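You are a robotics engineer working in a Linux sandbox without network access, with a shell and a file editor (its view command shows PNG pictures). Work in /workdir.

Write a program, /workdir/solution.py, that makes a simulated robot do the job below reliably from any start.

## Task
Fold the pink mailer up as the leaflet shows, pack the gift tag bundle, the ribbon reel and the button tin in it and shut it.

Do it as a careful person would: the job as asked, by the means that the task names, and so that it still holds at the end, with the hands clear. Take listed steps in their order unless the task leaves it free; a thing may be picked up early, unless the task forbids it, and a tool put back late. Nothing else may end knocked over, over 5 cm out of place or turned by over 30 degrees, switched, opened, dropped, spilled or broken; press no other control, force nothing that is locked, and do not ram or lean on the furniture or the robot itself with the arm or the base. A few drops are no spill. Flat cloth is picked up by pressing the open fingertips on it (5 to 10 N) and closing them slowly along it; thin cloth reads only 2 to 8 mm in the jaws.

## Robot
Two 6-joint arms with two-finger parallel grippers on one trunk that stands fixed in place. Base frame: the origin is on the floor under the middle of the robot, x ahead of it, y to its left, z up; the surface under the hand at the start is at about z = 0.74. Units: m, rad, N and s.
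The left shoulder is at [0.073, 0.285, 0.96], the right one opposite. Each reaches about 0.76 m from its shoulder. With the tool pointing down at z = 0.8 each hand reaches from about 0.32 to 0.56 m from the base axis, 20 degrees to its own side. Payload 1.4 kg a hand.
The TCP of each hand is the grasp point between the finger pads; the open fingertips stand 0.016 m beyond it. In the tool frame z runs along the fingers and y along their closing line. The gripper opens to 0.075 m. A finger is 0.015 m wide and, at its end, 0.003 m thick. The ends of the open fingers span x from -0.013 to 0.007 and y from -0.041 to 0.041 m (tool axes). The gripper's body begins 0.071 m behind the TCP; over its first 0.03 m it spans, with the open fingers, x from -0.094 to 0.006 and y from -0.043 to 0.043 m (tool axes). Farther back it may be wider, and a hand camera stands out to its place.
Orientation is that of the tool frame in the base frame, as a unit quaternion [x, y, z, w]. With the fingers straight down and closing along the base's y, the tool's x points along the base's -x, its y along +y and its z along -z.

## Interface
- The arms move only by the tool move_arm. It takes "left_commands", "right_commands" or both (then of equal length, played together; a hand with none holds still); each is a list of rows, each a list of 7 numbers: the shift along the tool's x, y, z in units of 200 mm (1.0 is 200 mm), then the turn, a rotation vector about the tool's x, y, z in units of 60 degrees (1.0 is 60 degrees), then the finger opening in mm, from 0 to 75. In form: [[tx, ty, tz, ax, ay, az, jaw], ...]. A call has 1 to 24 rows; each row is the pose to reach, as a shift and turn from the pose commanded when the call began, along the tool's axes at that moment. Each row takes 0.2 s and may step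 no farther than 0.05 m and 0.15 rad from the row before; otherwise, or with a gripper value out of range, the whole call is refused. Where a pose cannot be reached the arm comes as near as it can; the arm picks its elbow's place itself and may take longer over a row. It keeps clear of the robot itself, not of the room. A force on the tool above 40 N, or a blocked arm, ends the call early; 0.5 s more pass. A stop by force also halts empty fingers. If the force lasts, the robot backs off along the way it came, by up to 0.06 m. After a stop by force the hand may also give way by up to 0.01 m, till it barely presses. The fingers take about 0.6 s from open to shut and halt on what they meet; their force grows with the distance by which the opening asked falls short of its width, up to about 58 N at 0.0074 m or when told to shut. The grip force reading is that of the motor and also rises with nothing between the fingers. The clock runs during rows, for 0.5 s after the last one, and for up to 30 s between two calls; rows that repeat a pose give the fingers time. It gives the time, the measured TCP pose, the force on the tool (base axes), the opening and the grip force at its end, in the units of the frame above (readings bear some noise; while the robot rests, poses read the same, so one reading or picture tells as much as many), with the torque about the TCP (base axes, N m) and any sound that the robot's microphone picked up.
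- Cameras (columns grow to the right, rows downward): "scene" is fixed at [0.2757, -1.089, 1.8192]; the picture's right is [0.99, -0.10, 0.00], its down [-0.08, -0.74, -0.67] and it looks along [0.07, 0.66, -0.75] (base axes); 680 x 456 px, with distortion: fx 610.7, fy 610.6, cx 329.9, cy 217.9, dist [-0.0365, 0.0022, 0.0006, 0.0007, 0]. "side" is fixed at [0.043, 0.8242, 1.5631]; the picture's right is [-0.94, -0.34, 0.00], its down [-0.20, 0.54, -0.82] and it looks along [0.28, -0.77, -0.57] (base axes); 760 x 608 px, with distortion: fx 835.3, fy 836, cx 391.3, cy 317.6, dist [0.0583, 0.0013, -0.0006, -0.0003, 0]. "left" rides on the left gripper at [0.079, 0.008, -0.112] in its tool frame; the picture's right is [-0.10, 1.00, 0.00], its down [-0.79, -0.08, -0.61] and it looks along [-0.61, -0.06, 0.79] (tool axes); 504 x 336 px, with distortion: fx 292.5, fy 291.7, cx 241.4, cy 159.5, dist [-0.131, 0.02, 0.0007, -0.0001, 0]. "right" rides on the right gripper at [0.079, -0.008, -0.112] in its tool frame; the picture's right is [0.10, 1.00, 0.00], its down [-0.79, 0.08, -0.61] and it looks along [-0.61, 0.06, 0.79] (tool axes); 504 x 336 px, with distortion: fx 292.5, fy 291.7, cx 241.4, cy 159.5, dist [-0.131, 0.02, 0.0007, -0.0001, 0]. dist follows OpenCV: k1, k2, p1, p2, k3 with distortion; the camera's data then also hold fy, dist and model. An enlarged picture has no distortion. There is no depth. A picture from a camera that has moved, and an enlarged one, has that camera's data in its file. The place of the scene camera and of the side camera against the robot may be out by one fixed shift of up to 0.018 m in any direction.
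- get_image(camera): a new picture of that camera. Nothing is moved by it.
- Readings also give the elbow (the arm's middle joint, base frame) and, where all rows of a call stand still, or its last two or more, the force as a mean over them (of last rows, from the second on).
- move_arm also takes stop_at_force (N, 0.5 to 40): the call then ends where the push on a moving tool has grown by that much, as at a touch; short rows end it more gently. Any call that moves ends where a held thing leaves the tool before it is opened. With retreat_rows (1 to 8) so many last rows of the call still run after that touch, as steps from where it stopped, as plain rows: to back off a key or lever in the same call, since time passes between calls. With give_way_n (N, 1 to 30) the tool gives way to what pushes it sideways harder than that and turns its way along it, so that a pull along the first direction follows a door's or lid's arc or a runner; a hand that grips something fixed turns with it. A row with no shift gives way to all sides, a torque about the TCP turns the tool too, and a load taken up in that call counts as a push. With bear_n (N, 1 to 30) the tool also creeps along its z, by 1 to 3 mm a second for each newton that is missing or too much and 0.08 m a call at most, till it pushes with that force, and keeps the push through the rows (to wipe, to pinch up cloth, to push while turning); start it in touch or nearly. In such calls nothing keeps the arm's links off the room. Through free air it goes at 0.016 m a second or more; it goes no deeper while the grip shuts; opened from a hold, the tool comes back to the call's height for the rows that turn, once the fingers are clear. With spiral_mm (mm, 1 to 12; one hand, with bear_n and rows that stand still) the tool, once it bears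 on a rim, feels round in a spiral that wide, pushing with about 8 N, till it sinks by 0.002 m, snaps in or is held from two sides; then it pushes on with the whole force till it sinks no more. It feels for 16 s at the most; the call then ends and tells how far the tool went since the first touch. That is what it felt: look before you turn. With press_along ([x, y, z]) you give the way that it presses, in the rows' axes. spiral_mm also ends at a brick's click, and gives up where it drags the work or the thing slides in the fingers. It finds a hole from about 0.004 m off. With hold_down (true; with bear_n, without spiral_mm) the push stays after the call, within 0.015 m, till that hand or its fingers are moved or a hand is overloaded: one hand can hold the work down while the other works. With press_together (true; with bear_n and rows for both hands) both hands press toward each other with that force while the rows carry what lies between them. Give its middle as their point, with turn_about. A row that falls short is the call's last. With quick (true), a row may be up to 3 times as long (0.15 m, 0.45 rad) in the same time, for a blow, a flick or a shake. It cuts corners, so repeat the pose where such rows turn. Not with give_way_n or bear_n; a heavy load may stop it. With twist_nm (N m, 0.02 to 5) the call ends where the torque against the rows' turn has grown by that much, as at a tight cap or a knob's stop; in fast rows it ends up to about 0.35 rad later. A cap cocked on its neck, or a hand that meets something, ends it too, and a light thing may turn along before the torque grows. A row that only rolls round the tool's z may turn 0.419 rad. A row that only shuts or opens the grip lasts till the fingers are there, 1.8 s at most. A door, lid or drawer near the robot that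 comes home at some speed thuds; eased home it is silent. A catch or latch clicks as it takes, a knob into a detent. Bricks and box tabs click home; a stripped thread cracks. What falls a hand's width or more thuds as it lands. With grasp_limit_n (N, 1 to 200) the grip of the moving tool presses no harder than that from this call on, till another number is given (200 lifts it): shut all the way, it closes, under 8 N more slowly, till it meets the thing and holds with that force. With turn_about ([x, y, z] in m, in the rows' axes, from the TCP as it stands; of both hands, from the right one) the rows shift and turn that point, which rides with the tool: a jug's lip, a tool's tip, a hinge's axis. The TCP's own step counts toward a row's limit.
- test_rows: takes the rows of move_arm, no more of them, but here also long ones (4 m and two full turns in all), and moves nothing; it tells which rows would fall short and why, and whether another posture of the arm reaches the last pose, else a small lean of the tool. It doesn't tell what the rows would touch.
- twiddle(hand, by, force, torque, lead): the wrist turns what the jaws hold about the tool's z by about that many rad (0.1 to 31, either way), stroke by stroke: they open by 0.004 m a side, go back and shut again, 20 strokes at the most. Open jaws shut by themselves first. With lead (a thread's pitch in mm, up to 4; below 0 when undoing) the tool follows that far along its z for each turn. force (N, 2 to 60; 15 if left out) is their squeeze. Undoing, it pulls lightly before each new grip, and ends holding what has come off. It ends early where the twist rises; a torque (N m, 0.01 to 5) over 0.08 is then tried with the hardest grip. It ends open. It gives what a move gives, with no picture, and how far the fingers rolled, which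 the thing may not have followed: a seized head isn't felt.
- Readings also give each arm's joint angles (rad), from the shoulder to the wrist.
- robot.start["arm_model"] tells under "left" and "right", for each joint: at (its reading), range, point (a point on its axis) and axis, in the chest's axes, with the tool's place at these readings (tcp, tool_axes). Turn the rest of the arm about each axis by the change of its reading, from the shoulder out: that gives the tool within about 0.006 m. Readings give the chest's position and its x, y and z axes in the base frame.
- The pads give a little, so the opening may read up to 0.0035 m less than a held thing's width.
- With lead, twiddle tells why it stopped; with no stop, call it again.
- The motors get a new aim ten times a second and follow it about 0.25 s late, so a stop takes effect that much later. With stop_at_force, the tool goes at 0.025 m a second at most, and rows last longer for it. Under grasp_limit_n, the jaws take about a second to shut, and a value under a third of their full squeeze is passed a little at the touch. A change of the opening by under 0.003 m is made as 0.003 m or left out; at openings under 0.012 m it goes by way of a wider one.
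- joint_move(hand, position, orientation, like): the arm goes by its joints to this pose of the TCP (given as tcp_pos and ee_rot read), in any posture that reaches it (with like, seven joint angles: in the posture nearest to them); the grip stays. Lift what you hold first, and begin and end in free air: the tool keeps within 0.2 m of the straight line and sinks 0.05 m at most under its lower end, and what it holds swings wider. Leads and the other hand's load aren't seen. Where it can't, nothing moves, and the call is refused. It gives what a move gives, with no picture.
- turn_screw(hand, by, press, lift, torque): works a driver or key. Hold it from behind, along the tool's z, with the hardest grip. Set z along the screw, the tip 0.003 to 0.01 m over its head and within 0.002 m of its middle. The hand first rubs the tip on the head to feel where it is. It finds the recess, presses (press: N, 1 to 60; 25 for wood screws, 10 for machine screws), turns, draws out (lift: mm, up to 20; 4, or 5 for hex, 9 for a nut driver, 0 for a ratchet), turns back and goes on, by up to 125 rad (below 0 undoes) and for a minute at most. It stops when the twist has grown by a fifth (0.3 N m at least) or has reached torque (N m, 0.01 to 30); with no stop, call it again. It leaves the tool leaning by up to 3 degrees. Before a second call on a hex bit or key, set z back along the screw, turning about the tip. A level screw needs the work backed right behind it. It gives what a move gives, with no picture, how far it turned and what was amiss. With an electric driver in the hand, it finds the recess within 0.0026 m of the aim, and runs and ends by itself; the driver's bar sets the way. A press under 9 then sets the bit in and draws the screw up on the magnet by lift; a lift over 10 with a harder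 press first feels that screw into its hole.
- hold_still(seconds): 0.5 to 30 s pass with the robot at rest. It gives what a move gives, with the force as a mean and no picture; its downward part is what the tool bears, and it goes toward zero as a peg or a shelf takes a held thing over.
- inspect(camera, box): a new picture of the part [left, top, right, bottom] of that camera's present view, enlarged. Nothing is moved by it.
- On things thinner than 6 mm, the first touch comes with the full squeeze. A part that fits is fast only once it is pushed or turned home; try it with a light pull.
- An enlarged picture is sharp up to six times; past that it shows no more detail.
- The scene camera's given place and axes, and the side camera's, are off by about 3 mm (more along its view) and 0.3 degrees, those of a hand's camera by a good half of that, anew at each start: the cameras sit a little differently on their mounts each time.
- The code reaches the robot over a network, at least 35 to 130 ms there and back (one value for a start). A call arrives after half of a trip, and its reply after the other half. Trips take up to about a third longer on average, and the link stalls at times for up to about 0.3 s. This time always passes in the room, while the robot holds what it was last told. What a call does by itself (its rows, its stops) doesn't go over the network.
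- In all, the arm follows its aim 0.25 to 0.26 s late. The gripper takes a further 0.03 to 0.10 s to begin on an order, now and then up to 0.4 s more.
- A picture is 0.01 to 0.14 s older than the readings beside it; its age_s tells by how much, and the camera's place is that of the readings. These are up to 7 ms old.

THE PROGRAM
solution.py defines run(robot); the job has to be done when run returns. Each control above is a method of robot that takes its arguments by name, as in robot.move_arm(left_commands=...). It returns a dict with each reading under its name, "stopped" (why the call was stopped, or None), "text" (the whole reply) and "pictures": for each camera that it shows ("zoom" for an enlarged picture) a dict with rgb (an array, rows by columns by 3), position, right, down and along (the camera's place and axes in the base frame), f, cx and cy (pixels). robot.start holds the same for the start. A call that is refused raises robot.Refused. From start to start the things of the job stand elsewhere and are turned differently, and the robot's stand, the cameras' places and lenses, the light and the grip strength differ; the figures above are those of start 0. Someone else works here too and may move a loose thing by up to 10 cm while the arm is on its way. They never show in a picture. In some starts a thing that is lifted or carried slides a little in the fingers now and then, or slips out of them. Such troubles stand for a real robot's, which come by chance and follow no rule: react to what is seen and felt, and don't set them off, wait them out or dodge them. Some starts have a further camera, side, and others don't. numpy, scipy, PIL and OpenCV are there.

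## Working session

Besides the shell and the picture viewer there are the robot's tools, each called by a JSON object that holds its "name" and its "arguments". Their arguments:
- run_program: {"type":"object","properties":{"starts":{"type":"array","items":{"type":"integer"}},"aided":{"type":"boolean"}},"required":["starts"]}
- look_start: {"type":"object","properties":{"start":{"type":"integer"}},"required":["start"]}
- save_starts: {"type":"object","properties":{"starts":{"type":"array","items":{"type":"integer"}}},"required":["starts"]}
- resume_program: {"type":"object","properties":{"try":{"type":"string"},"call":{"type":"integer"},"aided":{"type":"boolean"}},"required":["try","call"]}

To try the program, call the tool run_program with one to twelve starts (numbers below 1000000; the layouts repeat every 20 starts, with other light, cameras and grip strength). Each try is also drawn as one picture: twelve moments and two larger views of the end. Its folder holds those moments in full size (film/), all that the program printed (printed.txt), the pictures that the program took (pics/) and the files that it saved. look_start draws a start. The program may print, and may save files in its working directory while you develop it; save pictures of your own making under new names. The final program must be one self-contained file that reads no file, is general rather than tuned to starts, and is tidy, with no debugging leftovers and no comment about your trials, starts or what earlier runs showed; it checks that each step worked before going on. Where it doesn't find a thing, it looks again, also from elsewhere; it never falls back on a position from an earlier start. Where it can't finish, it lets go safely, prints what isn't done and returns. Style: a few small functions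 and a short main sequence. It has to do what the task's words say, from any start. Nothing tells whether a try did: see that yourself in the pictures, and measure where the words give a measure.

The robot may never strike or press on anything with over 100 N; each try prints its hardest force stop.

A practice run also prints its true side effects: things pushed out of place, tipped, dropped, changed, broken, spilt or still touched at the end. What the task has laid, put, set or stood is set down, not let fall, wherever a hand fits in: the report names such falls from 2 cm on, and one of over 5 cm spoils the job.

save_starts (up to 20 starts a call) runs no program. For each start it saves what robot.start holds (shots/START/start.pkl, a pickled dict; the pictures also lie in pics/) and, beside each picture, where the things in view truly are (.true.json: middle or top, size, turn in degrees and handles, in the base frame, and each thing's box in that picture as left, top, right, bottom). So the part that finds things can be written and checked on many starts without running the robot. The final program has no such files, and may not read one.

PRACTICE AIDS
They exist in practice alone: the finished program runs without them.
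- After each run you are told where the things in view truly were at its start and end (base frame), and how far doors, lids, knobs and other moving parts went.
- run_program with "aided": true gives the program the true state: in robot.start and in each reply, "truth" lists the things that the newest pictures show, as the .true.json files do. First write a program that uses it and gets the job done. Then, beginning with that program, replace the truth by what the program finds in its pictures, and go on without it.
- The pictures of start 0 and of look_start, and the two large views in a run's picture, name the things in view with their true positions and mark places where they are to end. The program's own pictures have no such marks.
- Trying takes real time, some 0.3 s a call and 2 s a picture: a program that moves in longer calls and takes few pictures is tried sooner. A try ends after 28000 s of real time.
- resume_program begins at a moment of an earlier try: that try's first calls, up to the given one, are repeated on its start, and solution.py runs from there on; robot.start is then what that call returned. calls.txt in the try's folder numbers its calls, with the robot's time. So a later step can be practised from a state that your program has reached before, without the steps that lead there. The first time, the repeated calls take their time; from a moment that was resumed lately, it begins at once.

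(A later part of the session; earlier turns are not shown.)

```bash
cd /workdir/dev; sed -n 1,330p job.py
```

```text
TRUNK = 0.152


def turned(arm, yaw=0, ahead=0, inward=0):
    """Fingers down, the wide side turned by yaw from ahead to the other arm, then pointing ahead and to the other arm."""
    return rot(-Y, ahead) @ rot(X, -arm.sign * inward) @ rot(Z, -arm.sign * yaw) @ DOWN


def polar(r, deg):
    return r * np.array([np.cos(np.radians(deg)), np.sin(np.radians(deg))])


def lifted(T, z):
    return pose(z * Z) @ T


class Bench:
    """The mailer's place and folds, and the basic moves on it. Places are in mm in the mailer's frame, v toward the arm's own side."""

    def __init__(self, robot):
        self.rig = Rig(robot)
        self.eyes = Eyes(self.rig)
        self.left, self.right = self.rig.arms
        self.angles, self.seen = dict.fromkeys(PANELS, 0.0), dict.fromkeys(PANELS, 0.0)
        self.free = [name for name in PANELS if not name.startswith(('base', 'top'))]
        self.holder = None

    def at(self, arm, p, yaw=0, ahead=0, inward=0, finger=0):
        """The tool pose that has the fingertips' middle, or a point so many mm along the jaws from it, at p."""
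        mirror = np.array([1, arm.sign, 1]) / 1000
        return self.B @ pose(mirror * p, turned(arm, yaw, ahead, inward)) @ pose(-mirror * Y * finger)

    def spot(self, arm, panel, p, **angles):
        """Where a place on the flat blank comes to lie, and the way its panel faces."""
        mirror = np.array([1, arm.sign, 1]) / 1000
        T = frames({**self.angles, **angles})[panel]
        return app(T, mirror * p) / mirror, self.B[:3, :3] @ T[:3, 2]

    def grip(self, arm, panel, p, way, face, **angles):
        """The tool pose with the fingers along a panel's two faces, their tips at its flat place p and pointing this way."""
        z = np.r_[polar(1, way) * [1, arm.sign], 0]
        y = -face * arm.sign * Z
        return self.B @ frames({**self.angles, **angles})[panel] @ pose(np.array([p[0], p[1] * arm.sign, 1.5]) / 1000, np.c_[np.cross(y, z), y, z])

    def on_front(self, arm, **angles):
        return self.grip(arm, 'front', (-76, 42), -38, -1, **angles)

    def wrench(self, T, force, p):
        """The load at the fingertips of the pose T when the tool pushes with force (mailer's axes) through the point p."""
        F = self.B[:3, :3] @ force
        return np.r_[F, np.cross(app(self.B, np.divide(p, 1000)) - T[:3, 3], F)]

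    def other(self, arm):
        return self.left if arm is self.right else self.right

    def stand_by(self, *arms, off=205):
        """Takes free hands beside the mailer, where their cameras see it."""
        poses = {a: self.at(a, (-20, off, 125), 65, 5, 28) for a in arms}
        self.rig.move({a: pose(X * (np.clip(T[0, 3], 0.3, 0.47) - T[0, 3])) @ T for a, T in poses.items()}, jaw={a: 60 for a in arms}, free=True)

    def step_aside(self, *arms, jaw=70):
        self.rig.move({a: pose([0.29, 0.3 * a.sign, 0.95], DOWN) for a in arms}, jaw={a: jaw for a in arms}, free=True, wait=1)

    def look(self, **loose):
        """Measures the mailer's place and folds; loose tells by how many degrees a hinge may have moved."""
        self.follow()
        self.B, self.angles = self.eyes.measure(self.B, self.angles, self.seen, {**dict.fromkeys(self.free, 2), **loose})
        self.seen = dict(self.angles)
        if self.holder:
            self.held = inv(self.B) @ self.holder.tip()

    def back_off(self, arm):
        """Takes all load off a hand, opens it a little and lifts it, away from the trunk."""
        with suppress(Halted):
            self.rig.move({arm: arm.tip()})
        with suppress(Halted):
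            self.rig.jaws(arm, max(arm.width + 8, 20), grasp_limit_n=200)
        for z in (0.02, 0.06):
            with suppress(Halted):
                self.rig.move({arm: pose([0.03 * (arm.goal[0, 3] < 0.26), 0, z * (arm.goal[2, 3] + z < 0.97)]) @ arm.goal}, step=0.04)

    def recover(self):
        """After a move that was cut short, both hands back off and stand by."""
        self.holder = None
        for arm in self.rig.arms:
            self.back_off(arm)
        self.stand_by(*self.rig.arms)
        for arm in self.rig.arms:
            self.rig.anchor(arm)

    def until(self, done, act, trouble, aim={}, tries=3):
        """Acts until the result is there. After a move that was cut short, it looks how far the folds got toward their aim."""
        for _ in range(tries):
            if done():
                return
            try:
                act()
            except Halted:
                self.recover()
                self.angles.update(aim)
                self.look(**dict.fromkeys(aim, 20))
        if not done():
            raise Failed(trouble)

    def follow(self):
        """Notes how the mailer has moved with the hand that holds it."""
        if self.holder:
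            T = self.holder.tip()
            R = rot(Z, heading(T @ inv(self.held)))
            self.B = pose(np.r_[(T[:3, 3] - R @ self.held[:3, 3])[:2], TABLE], R)

    def pinch(self, arm, grip, hinges):
        """Takes a panel by its faces. grip gives the pose that holds it, the pose to shut from, the way out and the opening."""
        for _ in range(3):
            T, around, out, width = grip()
            self.rig.move({arm: [pose(out * d) @ around for d in (0.085, 0.045)]}, jaw={arm: width}, free=True)
            self.rig.move({arm: around}, step=0.012)
            self.rig.move({arm: T}, jaw={arm: 0}, step=0.003, wait=3, grasp_limit_n=200)
            if 1 < arm.width < 5:
                return
            self.release(arm, out)
            self.stand_by(arm)
            self.look(**hinges)
        raise Failed('the fingers do not get hold of the card')

    def release(self, arm, out):
        self.rig.move({arm: arm.goal}, jaw={arm: 22}, wait=1)
        self.rig.move({arm: [pose(out * d) @ arm.goal for d in (0.04, 0.08)]}, step=0.02)

    def slide(self, arm, B):
        """Slides the mailer over the table by a pinched wall."""
        self.rig.move({arm: [T @ inv(self.B) @ arm.goal for T in divide(self.B, [B], 0.02, 0.1)]})
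        self.B = B

    def hold(self, arm, forward=0, turn=0):
        """Has this hand hold the mailer by its front wall, turned so before the robot, and the other stand by."""
        if self.holder is not arm:
            if heading(self.B) * arm.sign < -25:
                self.hold(self.other(arm))
            self.let_go()
            self.look(front=8, back=8)
            self.pinch(arm, lambda: (self.on_front(arm), self.on_front(arm), Z, 26), {'front': 15})
            self.angles['front'] = 90
            self.rig.move({arm: self.on_front(arm)})
        elif abs(heading(self.B) - turn) < 8:
            return
        self.slide(arm, pose([self.station + forward, 0, TABLE], rot(Z, turn)))
        self.rig.move({arm: arm.goal}, push={arm: -3 * Z})
        self.holder, self.held = arm, inv(self.B) @ arm.goal
        self.stand_by(self.other(arm))
        self.look(back=8)

    def let_go(self):
        if self.holder:
            self.follow()
            arm, self.holder = self.holder, None
            self.release(arm, unit(Z - arm.goal[:3, 2]))
            self.stand_by(arm)

    def stroke(self, arm, path, forces=None, **options):
        """Pushes along a path with these forces while the hand that holds the mailer bears the opposite load."""
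        paths, pushes = {arm: list(path)}, {arm: [np.zeros(3)] * len(path) if forces is None else list(forces)}
        if self.holder:
            T = self.holder.goal
            paths[self.holder] = [T] * len(path)
            pushes[self.holder] = [np.r_[-F - 3 * Z, -np.cross(P[:3, 3] - T[:3, 3], F) * Z] for P, F in zip(path, pushes[arm])]
        self.rig.move(paths, push=pushes, **options)


class Walls(Bench):
    """From the flat blank to upright front and back walls."""

    def drag(self, target):
        """Slides the flat blank over the table under two fingertips."""
        def spots(T, z):
            return {a: easy(a, app(T, [0.03, 0.125 * a.sign, z]), -65 * a.sign, 4) for a in rig.arms}

        def under_tips():
            left, right = (a.tip()[:3, 3] for a in rig.arms)
            v = unit((left - right) * [1, 1, 0])
            return pose(np.r_[(left + right)[:2] / 2, TABLE], np.c_[np.cross(v, Z), v, Z])
        rig = self.rig
        press = {a: -4 * Z for a in rig.arms}
        rig.move(spots(self.B, 0.05), jaw={a: 0 for a in rig.arms}, free=True)
        self.look()
        rig.move(spots(self.B, 0.03))
        rig.move(spots(self.B, 0.003), step=0.01)
        rig.move(spots(self.B, 0.003), push=press)
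        aim, held = self.B, inv(under_tips()) @ self.B
        for _ in range(3):
            if max(np.divide(gap(self.B, target), (0.005, 0.04))) > 1:
                steps = divide(aim, [target @ inv(self.B) @ aim], 0.015, 0.1)
                paths = {a: [spots(T, 0.003)[a] for T in steps] for a in rig.arms}
                rig.move(paths, push={a: press[a] + 1.5 * unit((paths[a][-1] - a.goal)[:3, 3] + 1e-6) for a in rig.arms})
                aim, self.B = steps[-1], under_tips() @ held
        rig.move({a: [lifted(a.tip(), z) for z in (0.005, 0.07)] for a in rig.arms}, jaw={a: 40 for a in rig.arms})
        self.stand_by(*rig.arms)
        self.look()

    def leeway(self, turn):
        """Between which x the blank, turned so, has its side walls rise clear of the robot's trunk and lies short of the leaflet."""
        ahead = rot(Z, turn)[0, :2] / 1000
        return TRUNK - min(ahead @ (-30, v) for v in (-205, 205)), self.foot - max((panel[3] @ ahead).max() for panel in PANELS.values())

    def lay(self, turn):
        """Has the flat blank lie before the robot, turned so. The fingertips creep on the card, so they aim past the place."""
        def placed():
            (x, y), (near, far) = self.B[:2, 3], self.leeway(heading(self.B))
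            return max(near, aim - 0.016) < x < min(far + 0.002, aim + 0.012) and abs(y) < 0.025 and abs(heading(self.B) - turn) < 5.5

        def drag():
            self.drag(pose([aim + 0.008, -0.12 * self.B[1, 3], TABLE], rot(Z, turn + 0.15 * (turn - heading(self.B)))))
        near, far = self.leeway(turn)
        aim = min(max(far - 0.016, (near + far) / 2), self.station + 0.005)
        try:
            self.until(placed, drag, 'the blank does not slide into place', tries=4)
        except Failed:
            if np.hypot(self.B[0, 3] - aim, self.B[1, 3]) > 0.04:
                raise

    def flip_front(self):
        """Starts the first fold: one fingertip presses on the base, the other takes the front wall's edge and swings it up."""
        def place(z, tilt, width=72):
            return self.at(arm, (-39, v, z), 90, -tilt, 0, width / 2)

        def press(T):
            return self.wrench(T, -17 * Z, (-39, v * arm.sign, 0))
        rig, (arm, v) = self.rig, (self.left, -27) if self.askew else (self.right, 45)
        self.lay(self.askew - 3)
        if self.askew:
            self.step_aside(self.right)
        rig.move({arm: [place(80, -4), place(30, -4)]}, jaw={arm: 72}, free=True)
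        self.look()
        rig.move({arm: [place(30, -4), place(16, -4)]})
        rig.settle([arm])
        rig.move({arm: place(2, -4)}, step=0.006)
        rig.move({arm: arm.goal}, push={arm: press(arm.goal)})
        rig.jaws(arm, 0, grasp_limit_n=9)
        path = [place(2, tilt, 62) for tilt in (-2, *range(0, 31, 3))]
        rig.move({arm: path}, push={arm: [press(T) for T in path]}, wait=2, grasp_limit_n=13)
        rig.jaws(arm, arm.width + 8, 1)
        rig.move({arm: [arm.goal, arm.goal @ pose([0, 0, -0.03]), place(80, 15, 66)]}, step=0.02, grasp_limit_n=200)
        self.stand_by(arm)
        self.angles['front'] = max(self.angles['front'], 10)
        self.look(front=10)

    def raise_base(self, top=75):
        """Starts the back crease: with the back wall pinned, the base is swung up by the front wall's raised edge."""
        def place(u, z):
            return self.at(arm, (u, 25, z), 90, np.interp(app(self.B, [u / 1000, -0.025, 0])[0], (0.165, 0.21, 0.27), (-17, -6, 10)), 30)

        def pin(z):
            return self.at(other, (90, 40 - self.askew / 5, z), 90, np.interp(self.B[0, 3] + z / 2000, (0.42, 0.52), (0, 20)), 30)

        def behind(back, front=27):
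            edge = np.array([51.3, 1.5]) + polar(102.6, 180 - back) + polar(53.4, 180 - back - front) + polar(4.5, 270 - back - front)
            return place(*(edge - polar(12, 180 - max(back + front, 73))))
        rig, (other, arm) = self.rig, self.rig.arms
        self.lay(self.askew - 3)
        rig.move({other: [pin(100), pin(35)]}, jaw={other: 0}, free=True)
        rig.move({other: pin(5)}, step=0.006)
        rig.move({other: pin(5)}, push={other: -15 * Z})
        rig.move({arm: [place(-122, 80), place(-120, 25)]}, jaw={arm: 0}, free=True)
        rig.move({arm: place(-117, 7)}, step=0.008)
        rig.settle([arm])
        rig.move({arm: place(-100, 6)}, push={arm: 2.5 * self.B[:3, 0]}, step=0.004)
        arc = [behind(a) for a in np.linspace(0, top, 11)]
        rig.move({arm: arc}, push={arm: [f * self.B[:3, 0] for f in np.linspace(2.5, 3, 11)]}, step=0.01, wait=8)
        rig.move({arm: [pose(self.B[:3, 0] * -0.012) @ T for T in arc[:3:-1]] + [self.at(arm, (-75, 70, 150), 90, 5, 35)]}, step=0.02)
        rig.move({other: [pin(z) for z in (5, 20, 120)]}, step=0.02)
        self.angles.update(back=38, base=38)
        self.stand_by(other, arm)
        self.look(base=20, back=20, front=8)

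    def bend(self, arm, pose_at, start, top, brace):
        """Turns a pinched wall from start to top and back to its new rest; the base bears on the table at brace."""
        def load(a, rest):
            moment = 0.0075 * max(0, min(a - rest, 0.32 * a + 10))
            return self.wrench(pose_at(a), -moment / 0.103 * Z, brace) + self.wrench(pose_at(a), -1.5 * Z, np.multiply(brace, [-1, 1, 1]))
        up, down = np.linspace(start, top, 12)[1:], np.linspace(top, 90, 6)[1:]
        loads = [load(a, 20) for a in up]
        self.rig.move({arm: [pose_at(a) for a in up]}, push={arm: loads}, wait=10)
        with suppress(Halted):
            self.rig.move({arm: arm.goal}, push={arm: loads[-1] - np.r_[3 * Z, 0, 0, 0]})
        self.rig.robot.hold_still(seconds=15)
        self.rig.move({arm: [pose_at(a) for a in down]}, push={arm: [load(a, 90) for a in down]})

    def fold_front(self):
        """Takes the front wall while the base stands up, lays the base down and folds the wall well past upright."""
        def grip():
            rest = self.angles['front']
            front = max(rest, 78 - self.angles['base'])
            T, mid = self.on_front(arm, front=front), self.on_front(arm, front=(front + 3 * rest) / 4)
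            return T, pose(mid[:3, 3], T[:3, :3]), unit(Z - 0.45 * self.B[:3, 0]), 26 + (front - rest) / 2
        arm = self.right
        self.pinch(arm, grip, {'base': 15, 'back': 15, 'front': 15})
        base, start = self.angles['base'], self.B
        front, path = max(self.angles['front'], 78 - base), []
        for s in np.linspace(0, 1, 8)[1:]:
            self.B = blend(start, pose([min(self.station - 0.03, self.foot - 0.195), 0.01, TABLE], rot(Z, -22)), s ** 2)
            path.append(self.on_front(arm, front=front + s * (90 - front), base=(1 - s) * base))
        self.rig.move({arm: path}, step=0.02)
        self.angles.update({'base': 0, 'front': 90, 'back': 32, 'front earL': -26, 'front earR': -26})
        self.bend(arm, lambda a: self.on_front(arm, front=a), 90, 156, (51, -40, 0))
        self.slide(arm, pose([min(self.station - 0.015, self.foot - 0.18), -0.02, TABLE], rot(Z, 17)))
        self.holder, self.held = arm, inv(self.B) @ arm.goal
        self.stand_by(self.left)
        self.look(back=10, front=4, **{'front earL': 5, 'front earR': 5})

    def fold_back(self):
        """Folds the back wall well past upright by its left ear."""
        def pose_at(back, ear=None):
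            ear = np.interp(back, (35, 90, 130, 158), (22, 3, -12, -36)) if ear is None else ear
            return self.grip(arm, 'back earL', (80, 112), -126, 1, **{'back': back, 'back earL': ear})

        def grip():
            T, mid = pose_at(self.angles['back']), pose_at(self.angles['back'], 5)
            return T, pose(mid[:3, 3], T[:3, :3]), unit(-mid[:3, 2] + 0.15 * Z), 28
        arm = self.left
        self.pinch(arm, grip, {'back': 15, 'back earL': 15})
        self.let_go()
        self.bend(arm, pose_at, self.angles['back'], 158, (-51, 90, 0))
        self.release(arm, -arm.goal[:3, 2])
        self.angles.update({'front': 90, 'back': 87, 'back earL': -10, 'back earR': -20})
        self.stand_by(arm)
        self.look(back=10, front=8, **{'back earL': 10, 'back earR': 10})

    def fold_walls(self):
```

```bash
cd /workdir/dev; cat cal.py; cat dbg.py; cat x1.py x2.py off.py
```

```text
def easy(arm, p, yaw=0, lean=0):
    """The fingertip at p, leaning away from the shoulder by lean degrees, or more where the reach asks for it."""
    out = np.r_[(p - arm.points[0])[:2], 0]
    lean = np.clip((np.linalg.norm(out) + 0.5 * (p[2] - TABLE) - 0.44) / 0.0042, lean, 55)
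    return pose(p, rot(np.cross(out, Z), lean) @ rot(Z, yaw) @ DOWN)


class Eyes:
    """The cameras, and what their pictures of the flat blank tell about the arms' true joint angles."""

    FAR = (0.025, 0.016, 0.01, 0.006, 0.004, 0.002, 0.002)

    def __init__(self, rig):
        self.rig = rig
        self.fixed = {k: prepared(c, np.eye(4), None) for k, c in rig.robot.start['pictures'].items() if k not in SIDES}
        self.shift = {k: np.eye(4) for k in self.fixed}
        self.doubt = (0.012, 0.006)
        self.views, self.places = [], []

    def hand(self, arm, doubt=(0.002, 0.008)):
        cam = self.rig.robot.get_image(camera=arm.side)['pictures'][arm.side]
        return prepared(cam, arm.true(arm.q) @ arm.mount @ inv(arm.read), doubt)

    def zooms(self, B, angles):
        """Enlarged pictures of the mailer from the fixed cameras."""
        P = np.concatenate([app(B @ T, RIMS[name][0]) for name, T in frames(angles).items()])
        cams = {}
        for name, cam in self.fixed.items():
            u = project(carried(cam, self.shift[name]), P)
            box = np.array([u.min(0) - 20, u.max(0) + 20]).clip(0, cam['red'].shape[::-1])
            if np.ptp(box, axis=0).min() > 50:
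                cam = self.rig.robot.inspect(camera=name, box=[int(x) for x in box.ravel()])['pictures']['zoom']
                cams[name] = prepared(cam, self.shift[name], self.doubt)
        return cams

    def around(self):
        whole = [prepared(self.rig.robot.get_image(camera=k)['pictures'][k], T, self.doubt) for k, T in self.shift.items()]
        return whole + [self.hand(a) for a in self.rig.arms]

    def close(self, B, angles):
        return [*self.zooms(B, angles).values()] + [self.hand(a) for a in self.rig.arms]

    def measure(self, B, angles, before, loose):
        """The mailer's place and folds. The search starts from what is expected, then from folds partway
        back to those before, then from wherever the mailer has got to."""
        def attempt(B, s):
            guess = {h: a + s * (before[h] - a) * (h in unsure) for h, a in angles.items()}
            if all(gap(B, P)[0] > 0.003 or max(abs(guess[h] - g[h]) for h in g) > 5 for P, g in tried):
                tried.append((B, guess))
                place, now, _, _, share = fit_mailer(cams, B, guess, loose, reaches=self.FAR[1:])
                counts = np.array([tally(share, h) for h in ('base', *unsure)])
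                surprise = sum(abs(now[h] - angles[h]) / loose[h] for h in unsure)
                fits.append((np.dot(counts[0], [1.4, -0.4]) - 10 * surprise, min((counts[:, 0] + 5) / (counts[:, 1] + 5)), place, now))
        cams, tried, fits, unsure = self.close(B, angles), [], [], [h for h in loose if loose[h] > 5]
        for moved in (False, True):
            for s in (0, 0.25, 0.5, 0.75, 1, -0.25):
                attempt(B, s)
            _, share, place, now = max(fits, key=lambda f: f[0])
            if share > 0.45 or moved:
                return place, now
            B = find_mailer(self.around(), now, B)
            cams, tried, fits = self.close(B, now), [], []
            attempt(place, 0)

    def against_blank(self, cam, B, keep_turn=False):
        """The correction of a camera that makes its picture show the flat blank at B, and how sure it is; or None."""
        found = find_mailer([cam], {}, B)
        for guess in (B, pose(found[:3, 3], B[:3, :3]) if keep_turn else found):
            _, _, (shift,), info, share = fit_mailer([cam], guess, {}, {}, (1e-6, 1e-6), self.FAR)
            good, every = tally(share)
            if good > 50 and good > 0.55 * every:
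                turn = np.kron(np.eye(2), guess[:3, :3])
                return B @ inv(guess) @ shift, turn.T @ np.linalg.inv(info)[3:, 3:] @ turn
        return None

    def sight(self, arm):
        """Notes where the hand's camera truly is against the flat blank."""
        cam, B = self.hand(arm, (0.015, 0.06)), self.places[-1]
        seen = self.against_blank(cam, B)
        if seen:
            shift, doubt = inv(B) @ seen[0], seen[1] + np.diag(np.repeat([0.0007, 0.003], 3) ** 2)
            self.views.append((arm, arm.q, len(self.places) - 1, shift @ arm.true(arm.q) @ arm.mount,
                               app(shift, cam['position']), np.linalg.inv(np.linalg.cholesky(doubt))))

    def calibrate(self):
        """Finds the joints' offsets, the cameras' seats and the blank's places that best explain all sights; gives each sight's misfit."""
        arms, start = self.rig.arms, list(self.places)
        sigma = np.r_[np.tile(np.r_[0.01, 0.012, 0.012, 0.05, 0.04, 0.03, 0.012, 0.012, 0.008, [0.0016] * 3, [0.003] * 3], 2),
                      np.tile([0.03, 0.03, 0.1], len(start))]

        def misfit(x):
            x = x * sigma
            for arm, part in zip(arms, x[:30].reshape(2, 15)):
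                arm.offset, arm.seat, arm.mount = part[:6], part[6:9], nudge(part[9:], np.array([0.079, 0, -0.112]))
            self.places = [nudge(np.r_[d[:2], 0, 0, 0, d[2]], B[:3, 3]) @ B for d, B in zip(x[30:].reshape(-1, 3), start)]
            out = [x / sigma]
            for arm, q, k, T, pivot, weight in self.views:
                D = inv(self.places[k]) @ arm.true(q) @ arm.mount @ inv(T)
                out.append(weight @ np.r_[app(D, pivot) - pivot, logm(D)])
            return np.concatenate(out)
        rest = misfit(least_squares(misfit, np.zeros(len(sigma)), loss='soft_l1', f_scale=2).x)
        for arm in arms:
            arm.goal = arm.tip()
        return np.sqrt((rest[len(sigma):].reshape(-1, 6) ** 2).mean(1))

    def survey(self, B, views):
        """Looks at the flat blank from several sides with both hands, sets all cameras right by it and gives its place."""
        self.places.append(B)
        for p, yaw, lean, inward in views:
            centre = np.r_[max(B[0, 3], 0.36), B[1:3, 3]]
            poses = {a: easy(a, centre + np.multiply(p, [1, a.sign, 1]) / 1000, yaw * a.sign, lean) for a in self.rig.arms}
            self.rig.move({a: about(T[:3, 3], rot(X, -inward * a.sign)) @ T for a, T in poses.items()}, free=True)
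            old = len(self.views)
            for a in self.rig.arms:
                self.sight(a)
            if self.calibrate()[old:].max(initial=0) > 5:
                self.places.append(self.places[-1])
                self.views[old:] = [(*v[:2], len(self.places) - 1, *v[3:]) for v in self.views[old:]]
                if self.calibrate()[old:].max() > 5:
                    del self.views[old:], self.places[-1]
                    self.calibrate()
            B = self.places[-1]
        return B

    def align(self, B):
        """Sets the fixed cameras right by the flat blank at B."""
        self.doubt = (0.012, 0.006)
        for name, cam in self.zooms(B, {}).items():
            seen = self.against_blank(cam, B, keep_turn=True)
            if seen:
                self.shift[name] = seen[0] @ self.shift[name]
        self.doubt = (0.001, 0.001)


# ---------------- dev harness ----------------
import pickle, os, sys, glob, json, time, traceback
np.set_printoptions(suppress=True, linewidth=170, precision=2)
TRUTH={};CLOCK=[0,0]
def log(*a):
    with open('log.txt','a') as f: print('%4d'%CLOCK[1],*a,file=f)
def bp(B): return '(%.1f %.1f %.1f)'%(B[0,3]*1e3,B[1,3]*1e3,heading(B))
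def truth_box():
    m=TRUTH.get('pink mailer')
    return pose([*m['centre'][:2],0.74],rot(Z,m['yaw']+90))@pose([-.0513*(1-np.cos(np.radians(m['tilt']))),0,0]) if m else None
def short(n): return ''.join(w[0].upper() if w in('left','right') else w[:2] for w in n.split()[2:] if w not in('wall',))
KEY={'fr':'front','ba':'back','li':'lid','tufl':'flap'}
for t in'LR': KEY.update({t+'frea':'front ear'+t,t+'baea':'back ear'+t,t+'ou':'outer'+t,t+'to':'top'+t,t+'in':'inner'+t,t+'liwi':'wing'+t})
def true_angles():
    o={KEY.get(short(n),n):t['now'] for n,t in TRUTH.items() if 'now' in t and 'mailer' in n}
    if 'pink mailer' in TRUTH: o['base']=TRUTH['pink mailer']['tilt']
    return o
def abbr(h): return h.replace('front ear','fe').replace('back ear','be').replace('outer','o').replace('inner','i').replace('wing','w').replace('top','t')
def caller(n=2):
    names=[f.name for f in traceback.extract_stack()[:-n] if f.name not in('<lambda>','until','g','w','move','play','_traced','run','<module>','stroke','<listcomp>','<dictcomp>')]
    return '/'.join(names[-2:])
class Count:
    def __init__(s,robot): s.r=robot;s.start=robot.start;s.Refused=robot.Refused
    def __getattr__(s,k):
        f=getattr(s.r,k)
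        def g(**kw):
            try: r=f(**kw)
            except s.Refused as e: log('REFUSED',k,e);raise
            CLOCK[1]+=1;CLOCK[0]=r.get('clock',CLOCK[0])
            if k in('get_image','inspect'): TRUTH.update({t['name']:t for t in r.get('truth',[])})
            else:
                s.last=r
                if r.get('stopped'): log('STOP',caller(),r['stopped'][:200 if 'limit' in r['stopped'] else 60])
                for key,v in r.items():
                    if not re.match('stops so|left_|right_|clock|chest|text|truth|stopped|pictures|(left|right) joints',key): log('HEARD',caller(),key,str(v)[:80])
            return r
        return g
OWN=('Arm','Rig','Eyes','Job')
class _P(pickle.Pickler):
    def persistent_id(s,o):
        if isinstance(o,Count): return 'robot'
        if isinstance(o,type) and o.__name__ in OWN: return o.__name__
    def reducer_override(s,o):
        if type(o).__name__ in OWN: return object.__new__,(type(o),),o.__dict__
        return NotImplemented
def state(r): return [r.get('clock',0)/1000]+[x for s in SIDES for x in (*r[s+'_joint angles'],*r[s+'_tcp_pos'])]
STEP=[0]
def keep(job,label=''):
    c=job.rig.robot
    if not hasattr(c.__dict__.get('last'),'get'): return
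    name='ck%d_%d'%(STEP[0],CLOCK[1])
    with open(name+'.pkl','wb') as f: _P(f).dump((job,STEP[0],CLOCK[1]))
    json.dump(state({**c.last,'clock':CLOCK[0]}),open(name+'.json','w'));log('CK',name,label,'t=%.0f'%CLOCK[0])
def take(c):
    me=np.array(state(c.start))
    d,f=min((np.abs(np.array(json.load(open(f)))-me).sum(),f) for f in sorted(glob.glob('/workdir/runs/*/ck*.json'))[::-1])
    class U(pickle.Unpickler):
        def persistent_load(s,k): return c if k=='robot' else globals()[k]
    job,STEP[0],CLOCK[1]=U(open(f[:-4]+'pkl','rb')).load();log('RESUMED',f,'%.4f'%d);job.rig.clicks=0
    return job
def hook(cls,name,after):
    f=getattr(cls,name)
    def w(*a,**k):
        r=f(*a,**k);after(r,*a,**k);return r
    setattr(cls,name,w)
def slim(c): return {**{k:v for k,v in c.items() if k not in('red','hint','rgb')},'jpg':cv2.imencode('.jpg',c['rgb'],[cv2.IMWRITE_JPEG_QUALITY,97,cv2.IMWRITE_JPEG_SAMPLING_FACTOR,0x111111])[1]}
CAMS=[]
def _close(f):
    def w(self,*a):
        TRUTH.clear();CAMS[:]=f(self,*a);return list(CAMS)
    return w
Eyes.close=_close(Eyes.close)
def measured(r,self,B0,angles,before,loose):
    B,ang=r;Bt,at=truth_box(),true_angles();s='look %s %s'%(caller(),bp(B))
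    d=inv(B0)@B
    if gap(B0,B)[0]>.004 or abs(heading(d))>1.5: s+=' moved'+bp(d)
    if Bt is not None:
        if not hasattr(self,'gauge'): self.gauge=B@inv(Bt)
        s+=' err'+bp(inv(self.gauge@Bt)@B)
    for h in ang:
        if loose.get(h,0)>2.5 or abs(ang[h]-at.get(h,ang[h]))>6: s+=' %s=%.0f/%s'%(abbr(h),ang[h],'%.0f'%at[h] if h in at else '?')
    log(s)
    with open('look%04d.pkl'%CLOCK[1],'wb') as f: pickle.dump(dict(cams=[slim(c) for c in CAMS],prior=(B0,dict(angles),dict(before),loose),fit=r,Bt=Bt,at=at,gauge=getattr(self,'gauge',None),who=caller(),things={n:TRUTH.get(n) for n in THINGS}),f)
hook(Eyes,'measure',measured)
def aligned(r,self,B):
    Bt=truth_box()
    if Bt is not None: self.gauge=B@inv(Bt)
    log('align',bp(B),'true',Bt is not None and bp(Bt),{k:(app(T,self.fixed[k]['position'])-self.fixed[k]['position']).__mul__(1000).round().tolist() for k,T in self.shift.items()})
hook(Eyes,'align',aligned)
MIS=[]
hook(Eyes,'calibrate',lambda r,self:MIS.__setitem__(slice(None),r))
hook(Eyes,'survey',lambda r,self,*a:log('survey',len(self.places),np.round(MIS,1),[(np.degrees(a.offset).round(1).tolist(),(a.seat*1000).round().tolist()) for a in self.rig.arms]))
_find=find_thing
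SCORE=[];_match=match_thing
def match_thing(*a):
    r=_match(*a);SCORE.append(r[0]);return r
def find_thing(cams,name,*a,**k):
    SCORE.clear()
    T=_find(cams,name,*a,**k);t=TRUTH.get(name)
    if len(cams)==1: pickle.dump(dict(cams=[slim(c) for c in cams],name=name,a=a,k=k,t=t),open('thing%04d.pkl'%CLOCK[1],'wb'))
    log('thing',caller(1).split('/')[0],name.split()[1],'%.2f'%max(SCORE[1::2]),T is not None and bp(T),t and '(%.1f %.1f %.0f) z%.0f'%(t['centre'][0]*1e3,t['centre'][1]*1e3,t.get('yaw',0),t['centre'][2]*1e3-740))
    return T
def where(job,a,label=''):
    B=job.B;f=lambda v:'(%.0f %.0f %.0f)'%tuple(v);log(label,a.tag,f(app(inv(B),a.tip()[:3,3])*1000),'e'+f(B[:3,:3].T@(a.tip()-a.goal)[:3,3]*1000),'F'+f(B[:3,:3].T@a.force),'w%.1f'%a.width)
hook(Bench,'pinch',lambda r,self,arm,*a:where(self,arm,'pinched '+caller()))
def _pre(cls,name):
    f=getattr(cls,name)
    def w(self,*a,**k):
        keep(self,name);return f(self,*a,**k)
    setattr(cls,name,w)
for cls,name in((Walls,'fold_back'),(Tray,'fold_side'),(Lid,'fold_wing'),(Lid,'lower_lid')): _pre(cls,name)
UNTIL=[99];TRACE=set();JOB=[]
def _traced(r,self,commands,*a,**k):
    names={f.name:f.lineno for f in traceback.extract_stack()}
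    for n in TRACE&set(names):
        for arm in commands:
            if arm is not JOB[0].holder and not {'stand_by','step_aside','lay'}&set(names): where(JOB[0],arm,'~%s:%d'%(n,names[n]))
    for n in set(SNAP)&set(names) if not {'stand_by','settle'}&set(names) else []: snap(JOB[0],n,[h+a.tag*(h in('wing','outer','top','inner')) for a in list(commands)[:1] for h in SNAP[n]])
SNAP={}
hook(Rig,'play',_traced)
def run(robot):
    c=Count(robot);t0=time.time()
    job=take(c) if robot.start.get('clock',0)>1 else Job(c)
    steps=job.steps();end='done';JOB.append(job)
    try:
        while STEP[0]<min(len(steps),UNTIL[0]):
            keep(job,steps[STEP[0]][0]);steps[STEP[0]][1]();STEP[0]+=1
        keep(job,'end')
    except (Failed,robot.Refused) as e:
        end='FAILED %s @ %s'%(e,'/'.join(f.name for f in traceback.extract_tb(e.__traceback__)[1:] if f.name not in('<lambda>','until','w')))
    except Exception: end='CRASH '+traceback.format_exc()[-500:]
    TRUTH.clear()
    for k in job.eyes.fixed: c.get_image(camera=k)
    log(end,'t=%.0f real=%.0f'%(CLOCK[0],time.time()-t0),' '.join('%s=%.0f'%(abbr(h),v) for h,v in true_angles().items()))
    print(end[:200])
def snap(job,label,hinges=(),cam=None):
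    TRUTH.clear()
    if isinstance(cam,Arm): job.eyes.hand(cam)
    else: job.eyes.zooms(job.B,job.angles)
    at,Bt=true_angles(),truth_box()
    log('snap',label,' '.join('%s=%.0f'%(abbr(h),at.get(h,np.nan)) for h in hinges),Bt is not None and bp(inv(job.B)@job.eyes.gauge@Bt))
_cov=covered
def covered(cam,B):
    r=_cov(cam,B);log('covered',r,*['%s(%.0f %.0f %.0f)'%(n.split()[1],*app(inv(truth_box()),TRUTH[n]['centre'])*1000) for n in THINGS if n in TRUTH and truth_box() is not None]);pickle.dump(dict(cam=slim(cam),B=B),open('cover%04d.pkl'%CLOCK[1],'wb'));return r
TRACE|={'put_in','fold_side','lower_lid','press_lid','raise_base','fetch','start_lid'}
_pre(Walls,'raise_base');_pre(Walls,'fold_front');_pre(Lid,'start_lid');_pre(Job,'stow')
hook(Lid,'see_lid',lambda r,self:snap(self,'see_lid %d'%self.angles['lid'],('lid','flap','wingL','wingR')))
_shut=Lid.shut
def shut(self):
    try: _shut(self)
    finally:
        self.rig.robot.hold_still(seconds=5);snap(self,'end',('lid','flap','wingL','wingR','base'))
Lid.shut=shut
TRACE|={'raise_base'}
UNTIL[0]=2
_pre(Walls,'raise_base')
_mv=Rig.move
def mv(self,paths,**k):
    if k.get('wait')==8 and 'raise_base' in [f.name for f in traceback.extract_stack()]:
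        (arm,p),=paths.items()
        for i in range(0,11):
            _mv(self,{arm:p[i]},push={arm:k['push'][arm][i]},step=0.01)
            snap(JOB[0],'arc %d'%i,('front','back','base','outerL','topL','innerL','lid'))
        raise Failed('exp')
    return _mv(self,paths,**k)
Rig.move=mv
import pickle,sys,glob,time
for f in('core','box','vis','items','cal','job','main','geo'): exec(compile(open('/workdir/dev/%s.py'%f).read(),f+'.py','exec'))
np.set_printoptions(suppress=True, linewidth=170, precision=2)
def bp(B): return '(%.1f %.1f %.1f)'%(B[0,3]*1e3,B[1,3]*1e3,heading(B))
class FakeRobot:
    start=pickle.load(open('/workdir/shots/1/start.pkl','rb'));Refused=KeyError
    def hold_still(seconds): pass
rig=Rig(FakeRobot);L,R=rig.arms
def load(f):
    class U(pickle.Unpickler):
        def persistent_load(s,k): return FakeRobot if k=='robot' else globals()[k]
    return U(open(glob.glob('/workdir/runs/'+f+'*.pkl')[0],'rb')).load()[0]
def slab(a,q,jaw):
    S,lab=spheres(a,q,jaw);h=(np.hypot(np.maximum(S[:,0]-.15,0),np.maximum(np.abs(S[:,2]-.895)-.025,0))-S[:,3])*1000
    return round(h.min()),lab[h.argmin()],(S[h.argmin()]*1000).round()
```

```bash
cd /workdir/dev; sed -n 330,630p job.py
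```

```text
    def fold_walls(self):
        def past(hinge, angle):
            return lambda: self.angles[hinge] > angle
        self.until(past('front', 9), self.flip_front, 'the front wall does not come off the table', {'front': 20}, 6)
        self.until(past('back', 15), self.raise_base, 'the back crease does not give', {'back': 38, 'base': 38})
        self.until(past('front', 65), self.fold_front, 'the front wall does not stay up', {'front': 88, 'back': 30, 'base': 0})
        self.until(past('back', 65), self.fold_back, 'the back wall does not stay up', {'back': 87, 'back earL': -10})


class Tray(Walls):
    """The ears and the double side walls."""

    # The inner fingertip's v and z, the tool's lean inward and ahead, the opening, and the push inward and down.
    LIFT = np.array([(186, 30, 45, 14, 0, 0.5, -1), (170, 56, 43, 16, 10, 0.8, -0.8)])
    OVER = np.array([(140, 72, 40, 20, 35, 1.2, -0.4), (116, 76, 38, 22, 44, 1.6, -0.2), (98, 77, 36, 25, 50, 2.2, 0), (86, 77, 35, 28, 55, 3.5, 0.8),
                     (76, 72, 34, 30, 55, 3.2, 2.8), (68, 62, 33, 30, 55, 1.5, 3.5), (58, 47, 28, 30, 52, 0, 2.8), (55, 30, 12, 30, 46, 0, 2.5)])
    AGAIN = np.array([(150, 62, 40, 20, 35, 0, 0), (115, 74, 37, 24, 42, 0, 0), (85, 74, 35, 28, 44, 1, 0), (61, 72, 33, 30, 42, 2, 0.5),
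                      (58, 49, 28, 30, 44, 1.5, 2.5), (55, 30, 12, 30, 43, 1, 2.5)])
    TUCK = np.array([(55, 13, -3, 30, 41, 0, 2), (64, 10, -3, 30, 32, 0, 0), (75, 10, 1, 30, 20, 0, -0.5), (84.7, 11, 4, 30, 10, 0, -0.5)])

    def fold_ear(self, arm, wall, top=162):
        def behind(angle, out=0, up=0):
            p, way = self.spot(arm, ear, (62 if wall == 'back' else -62, 123 + out, -4), **{ear: angle})
            return self.at(arm, p + up * Z, -62, np.interp(angle, (0, 90, 155), (np.interp(self.foot, (0.56, 0.62), (-2, -14)), 18, 35) if wall == 'back' else (30, 12, -10)), 31), way
        rig, ear = self.rig, wall + ' ear' + arm.tag
        rest = self.angles[ear]
        self.follow()
        rig.move({arm: self.at(arm, (-25, 190, 95), -62, 12, 31)}, jaw={arm: 0}, free=True)
        rig.move({arm: [behind(rest - 18, *more)[0] for more in ((45, 45), (20, 15), (0, 0))]}, step=0.02)
        angles = (*np.arange(rest, top, 9), top)
        path, ways = zip(*[behind(a) for a in angles])
        self.stroke(arm, path, [w * np.interp(a - rest, (0, 20, 150), (0, 0.3, 0.7)) for a, w in zip(angles, ways)], step=0.006)
        self.follow()
        arm.goal = behind(top)[0]
        rig.settle([arm], 0.002)
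        rig.robot.hold_still(seconds=3)
        self.stroke(arm, [behind(a)[0] for a in (135, 115, 95, 78)] + [behind(60, 25, 25)[0]], step=0.012)
        self.angles[ear] = 88

    def fold_ears(self):
        def fold():
            self.hold(other)
            for wall in ('front', 'back'):
                if self.angles[wall + ' ear' + arm.tag] < 65:
                    self.fold_ear(arm, wall)
            self.rig.move({arm: self.at(arm, (-20, 195, 110), -40, 10, 31)}, free=True)
            self.stand_by(arm)
            self.look(back=12, **dict.fromkeys(ears, 25))
        for arm, other in (self.rig.arms, self.rig.arms[::-1]):
            ears = ['front ear' + arm.tag, 'back ear' + arm.tag]
            self.until(lambda: min(self.angles[e] for e in ears) >= 65, fold, 'an ear does not stay in', dict.fromkeys(ears, 88))

    def right_back(self, arm):
        """Pushes the back wall upright by the lid's wing."""
        def behind(back, out=0):
            return self.at(arm, self.spot(arm, 'lid', (135, 100 + out, -5), back=back)[0], 0, np.interp(back, (50, 100), (0, 8)), 58)
        rest = self.angles['back']
        self.rig.move({arm: [behind(95, 85), behind(rest - 10, 55), behind(rest - 10)]}, jaw={arm: 0}, step=0.02)
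        self.rig.move({arm: [behind(a) for a in np.linspace(rest, 97, 4)]}, step=0.01, wait=5)
        self.rig.move({arm: [behind(72), behind(72, 60), behind(100, 85)]}, step=0.02)
        self.angles['back'] = 86
        self.stand_by(arm)
        self.look(back=10)

    def roll(self, arm, keys):
        path = [self.at(arm, (np.interp(z, (13, 40), (-7, -14)), v, z), 0, ahead, inward, -width / 2) for v, z, inward, ahead, width, _, _ in keys]
        self.stroke(arm, path, [self.B[:3, :3] @ [0, -arm.sign * k[5], -k[6]] for k in keys], step=0.007, jaw={arm: [k[4] for k in keys]})

    def lock_tab(self, arm):
        """Squeezes a rolled wall's two halves together and rubs the inner one down into its slot."""
        rig = self.rig
        self.roll(arm, self.TUCK)
        rig.move({arm: arm.goal}, jaw={arm: 0}, wait=2)
        if arm.width < 12:
            rig.move({arm: self.at(arm, (-7, 89.7, 9), 0, 30)}, wait=4, grasp_limit_n=6)
            rig.move({arm: arm.goal}, push={arm: -11 * Z}, wait=5)
            rig.move({arm: arm.goal})
        rig.move({arm: arm.goal}, jaw={arm: 24}, wait=1, grasp_limit_n=200)

    def get_under(self, arm):
        """Slips a fingertip under a flat side wall while the other hand tips the mailer up."""
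        def tip(v, z, u=-28):
            return self.at(arm, (u, v, z), 0, 12, 45)
        rig, other, level = self.rig, self.holder, self.holder.goal
        tipped = [self.B @ about(0.2 * other.sign * Y, rot(X, -a * other.sign)) @ inv(self.B) @ level for a in (1.7, 3.4, 5)]
        rig.move({other: tipped, arm: [tip(240, 70), tip(232, 25)]}, jaw={arm: 0}, step=0.02)
        rig.move({arm: [tip(222, 8), tip(190, 8)]}, step=0.008)
        rig.move({other: tipped[1::-1] + [level], arm: tip(187, 14, -15)}, push={other: -3 * Z}, step=0.008)

    def fold_side(self, arm):
        """Rolls a side wall up and over the ears and presses its tab home."""
        rig, clicks, hinges = self.rig, self.rig.clicks, [name + arm.tag for name in ('outer', 'top', 'inner')]
        if self.angles['back'] < 87 and 'outerR' in self.free:
            self.right_back(arm)
        if self.angles[hinges[0]] < 25:
            self.get_under(arm)
            self.roll(arm, [*self.LIFT, *self.OVER])
        else:
            rig.move({arm: self.at(arm, (-14, 185, 105), 0, 20, 40)}, jaw={arm: 35}, free=True)
            self.roll(arm, self.AGAIN)
        for _ in range(3):
            if rig.clicks == clicks:
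                self.lock_tab(arm)
        rig.move({arm: [lifted(arm.goal, z) for z in (0.05, 0.085)]}, step=0.02)
        self.angles.update(dict.fromkeys(hinges, 90 if rig.clicks > clicks else 55), back=90)
        self.angles.update({name + arm.tag: 90 for name in ('front ear', 'back ear')})
        if rig.clicks > clicks:
            self.seat_tab(arm)
        self.stand_by(arm)
        self.look(back=4, **dict(zip(hinges, (15, 10, 10))))

    def seat_tab(self, arm):
        def over(z):
            return self.at(arm, (0, 85.5, z), 80, 14, 22)
        rig = self.rig
        self.follow()
        rig.move({arm: [over(95), over(72)]}, jaw={arm: 0}, free=True)
        rig.settle([arm])
        rig.move({arm: over(59)}, step=0.005)
        rig.move({arm: over(57)}, push={arm: -12 * Z}, wait=3)
        rig.move({arm: [over(z) for z in (57, 70, 110)]}, step=0.02)

    def fold_sides(self):
        def fold():
            self.hold(other)
            self.fold_side(arm)
        for arm, other in (self.rig.arms[::-1], self.rig.arms):
            clicks, parts = self.rig.clicks, [name + arm.tag for name in ('outer', 'top', 'inner', 'front ear', 'back ear')]
            self.until(lambda: self.rig.clicks > clicks and self.angles[parts[0]] > 75, fold,
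                       'the %s side wall does not lock' % arm.side, dict.fromkeys(parts[:3], 75))
            self.angles.update(dict.fromkeys(parts, 90))
            self.free = [name for name in self.free if name not in parts]


class Lid(Tray):
    """The wings, the tuck flap and the lid."""

    def start_wing(self, arm, top=104):
        def pose_at(angle):
            return self.grip(arm, wing, (160, 106), -130, 1, **{wing: angle})

        def grip():
            T = pose_at(self.angles[wing])
            return T, T, -T[:3, 2], 26
        wing = 'wing' + arm.tag
        self.pinch(arm, grip, {wing: 20, 'lid': 6})
        self.rig.move({arm: [pose_at(a) for a in np.linspace(self.angles[wing], top, 9)[1:]]}, wait=4)
        self.rig.move({arm: [pose_at(a) for a in (80, 0.55 * top)]})
        self.release(arm, -arm.goal[:3, 2])
        self.angles[wing] = 0.55 * top

    def fold_wing(self, arm, top=170):
        def behind(angle, out=0):
            p, way = self.spot(arm, wing, (153, 114 + out, -3.5), **{wing: angle, 'lid': self.angles['lid'] + np.interp(angle, (100, 150), (0, -5))})
            return self.at(arm, p, 70, np.interp(angle, (0, 90, 160), (-6, 20, 35)), 50), way
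        rig, wing = self.rig, 'wing' + arm.tag
        if self.angles[wing] < 40:
            self.start_wing(arm)
        rest = self.angles[wing]
        self.follow()
        rig.move({arm: [behind(a, out)[0] for a, out in ((rest - 15, 55), (rest - 25, 25), (rest - 22, 0))]}, jaw={arm: 0}, step=0.02)
        angles = (*np.arange(rest, top, 9), top)
        path, ways = zip(*[behind(a) for a in angles])
        self.stroke(arm, path, [w * np.interp(a, (rest, 110, top), (0.5, 3, 4.5)) for a, w in zip(angles, ways)], step=0.006)
        rig.robot.hold_still(seconds=2)
        self.stroke(arm, [behind(a)[0] for a in (135, 115, 95, 78)] + [behind(50, 35)[0]], step=0.012)
        self.angles[wing] = 96
        self.stand_by(arm)
        self.look(lid=4, **{wing: 10})

    def fold_wings(self):
        def fold():
            self.hold(other, 0.02)
            self.fold_wing(arm)
        for arm, other in (self.rig.arms, self.rig.arms[::-1]):
            wing = 'wing' + arm.tag
            self.until(lambda: self.angles[wing] > 87, fold, 'a wing does not stay in', {wing: 96})

    def start_flap(self, arm):
        def pose_at(lid, flap):
            return self.grip(arm, 'flap', (226, 40), -142, 1, lid=lid, flap=flap)

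        def grip():
            T = pose_at(self.angles['lid'], self.angles['flap'])
            return T, T, unit(Z - T[:3, 2]), 26
        self.hold(self.other(arm), 0.02)
        self.rig.move({arm: self.at(arm, (10, 160, 200), 70, 10, 45)}, free=True)
        self.pinch(arm, grip, {'lid': 8, 'flap': 20})
        self.stroke(arm, [pose_at(-18 * s, 96 * s) for s in np.linspace(0, 1, 9)[1:]], [self.B[:3, 0] * f for f in np.linspace(1, 3, 8)], wait=10)
        self.stroke(arm, [pose_at(-9, 75), pose_at(0, 55)])
        self.release(arm, -arm.goal[:3, 2])
        self.angles.update(lid=0, flap=50)

    def astride(self, arm, lid, flap, lean=0, r=36, lift=1, behind=0):
        """The pose and opening with one finger behind the lid and the other's tip on the flap's outside."""
        F = frames({**self.angles, 'lid': lid, 'flap': flap})
        R = F['lid'][:3, :3] @ rot(Y, lean)
        tip = app(F['flap'], np.array([204 + r, 25 * arm.sign, -lift]) / 1000)
        width = (app(inv(F['lid']), tip)[2] + behind / 1000) / R[:, 2].dot(F['lid'][:3, 2])
        return self.B @ pose(tip - R[:, 2] * width / 2, R @ rot(Y, 90) @ turned(arm, 90, 0, 30)), 1000 * width

    def fold_flap(self, arm):
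        """Rolls the tuck flap in and keeps it so between the fingers."""
        self.follow()
        rest, lid = self.angles['flap'] + 4, self.angles['lid'] - 2
        T, width = self.astride(arm, lid, rest, 0, 39, 12, 6)
        self.rig.move({arm: [T @ pose([0, 0, -0.045]), T]}, jaw={arm: width + 4}, step=0.02)
        angles = np.linspace(rest, 132, 9)
        path, widths = zip(*[self.astride(arm, lid + np.interp(a, (rest, rest + 10, 90), (0, 5, 6)), a, 0, np.interp(a, (90, 120), (39, 36)),
                                          np.interp(a, (60, 110), (4, 1)), np.interp(a, (90, 120), (6, 1))) for a in angles])
        self.stroke(arm, path, [-Z * np.interp(a, (rest, 95, 132), (1, 4, 3)) for a in angles], step=0.006, jaw={arm: widths})
        self.stroke(arm, [self.round_lid(arm, lid + 6)], [-2 * Z], step=0.005, jaw={arm: 31})
        self.stroke(arm, [arm.goal])
        self.angles.update(lid=lid + 6, flap=143)

    def round_lid(self, arm, lid, off=0):
        """The pose that has the lid and its rolled flap deep between the fingers."""
        place = np.array([161, 25 * arm.sign, 15.5 + off]) / 1000
        return self.B @ frames({**self.angles, 'lid': lid})['lid'] @ pose(place, rot(Y, 90) @ turned(arm, 90, 0, 30))

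    def start_lid(self, arm):
        """Swings the lid well down between the fingers, so that its crease gives, and lets it come back."""
        rig = self.rig
        self.hold(self.other(arm), 0.02)
        self.fold_flap(arm)
        self.let_go()
        path = [self.round_lid(arm, a) for a in np.linspace(self.angles['lid'], 64, 8)[1:]]
        rig.move({arm: path}, push={arm: [self.wrench(T, -Z, (-51, 25 * arm.sign, 0)) for T in path]}, step=0.01, wait=12)
        rig.move({arm: [self.round_lid(arm, a) for a in (54, 44, 34)]}, step=0.01)
        rig.move({arm: self.round_lid(arm, 34, 13)}, jaw={arm: [66]}, step=0.003, wait=1)
        rig.move({arm: arm.goal @ pose([0, 0, -0.065])}, step=0.015)
        self.stand_by(arm)
        self.angles.update(lid=30, flap=82)
        self.look(lid=12, flap=12)

    def lower_lid(self, arm):
        """Takes the corner of lid and flap between the fingertips, squeezes the flap in on the way down, lets it go behind the front wall and presses the lid home."""
        def descend(*keys):
            path, widths = zip(*[self.astride(arm, lid, flap, lid - ahead, 35, 0) for lid, flap, ahead, _ in keys])
            rig.move({arm: [T @ pose([0, 0, -0.003]) for T in path]}, jaw={arm: widths}, push={arm: [-k[3] * Z for k in keys]}, step=0.004)

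        def on_lid(lid, ahead, width):
            tip = self.spot(arm, 'lid', (174, 25, -1), lid=lid)[0]
            return self.at(arm, tip - rot(-Y, ahead) @ X * width / 2, 90, ahead, 30)
        rig, lid, flap = self.rig, self.angles['lid'], self.angles['flap']
        T, width = self.astride(arm, lid, flap, lid + 3, 35, 0, 3)
        rig.move({arm: [lifted(T, 0.045), lifted(T, 0.018)]}, jaw={arm: width}, free=True)
        rig.settle([arm], 0.002, 2)
        descend((lid, flap, -3, 0), (lid + 3, 92, -3, 1.8))
        descend((lid + 5, 105, -1, 2.8), (lid + 6, 118, 4, 2.8), (lid + 7, 130, 10, 2))
        descend((max(lid + 8, 50), 130, 22, 1.8), (max(lid + 9, 56), 130, 27, 2))
        descend((max(lid + 10, 62), 130, 31, 2.2), (max(lid + 11, 68), 130, 35, 2.5))
        keys = np.array([(70, 22, 31, 2.8), (72, 10, 32, 3), (76, -2, 36, 3.5)])
        rig.move({arm: [on_lid(*k[:3]) for k in keys]}, jaw={arm: keys[:, 2]}, push={arm: [-k[3] * Z for k in keys]}, step=0.004)
        keys = np.array([(84, -2, 42, 4.5), (92, -2, 42, 5)])
        rig.move({arm: [on_lid(*k[:3]) for k in keys]}, jaw={arm: keys[:, 2]}, push={arm: [-k[3] * Z for k in keys]}, step=0.004)
        rig.move({arm: arm.goal}, push={arm: -14 * Z}, wait=4)
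        rig.move({arm: [lifted(arm.goal, z) for z in (0, 0.015, 0.1)]}, step=0.015)

    def press_lid(self, arm):
        def over(z):
            return self.at(arm, (-32, 0, z), 90, 8, 20)
        self.rig.move({arm: [over(150), over(110)]}, jaw={arm: 0}, free=True)
        self.rig.move({arm: over(56)}, push={arm: -4 * Z}, step=0.008)
        self.rig.move({arm: over(56)}, push={arm: -16 * Z}, wait=5)
        self.rig.move({arm: [over(z) for z in (56, 70, 130)]}, step=0.02)

    def see_lid(self):
        """Measures the lid's angle by its outline, from low on both sides."""
        arms = self.rig.arms
        self.stand_by(*arms)
        self.angles.update(lid=75, flap=84)
        self.seen.update(lid=10, flap=84)
        self.look(lid=25, flap=10)
        self.rig.move({a: self.at(a, (-5, 190, 70), 90, 0, 45) for a in arms}, jaw={a: 75 for a in arms}, free=True)
        self.angles['lid'] = self.seen['lid'] = lid_angle([self.eyes.hand(a) for a in arms], self.B, self.angles)
        self.stand_by(*arms)
        if self.angles['lid'] < 62:
            self.look(lid=4, flap=10)

    def shut(self):
        def close():
            try:
                if self.angles['lid'] < 18:
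                    self.start_lid(arm)
                elif self.angles['lid'] < 62:
                    self.lower_lid(arm)
                else:
                    self.press_lid(arm)
            except Halted:
                self.recover()
            self.see_lid()
        arm = self.right
        self.until(lambda: self.angles['flap'] > 40, lambda: self.start_flap(arm), 'the tuck flap does not bend', {'flap': 50})
        self.until(lambda: self.angles['lid'] > 18, lambda: self.start_lid(arm), 'the lid does not bend', {'lid': 30, 'flap': 82})
        self.until(lambda: self.angles['lid'] > 85, close, 'the lid does not stay shut', tries=5)
```

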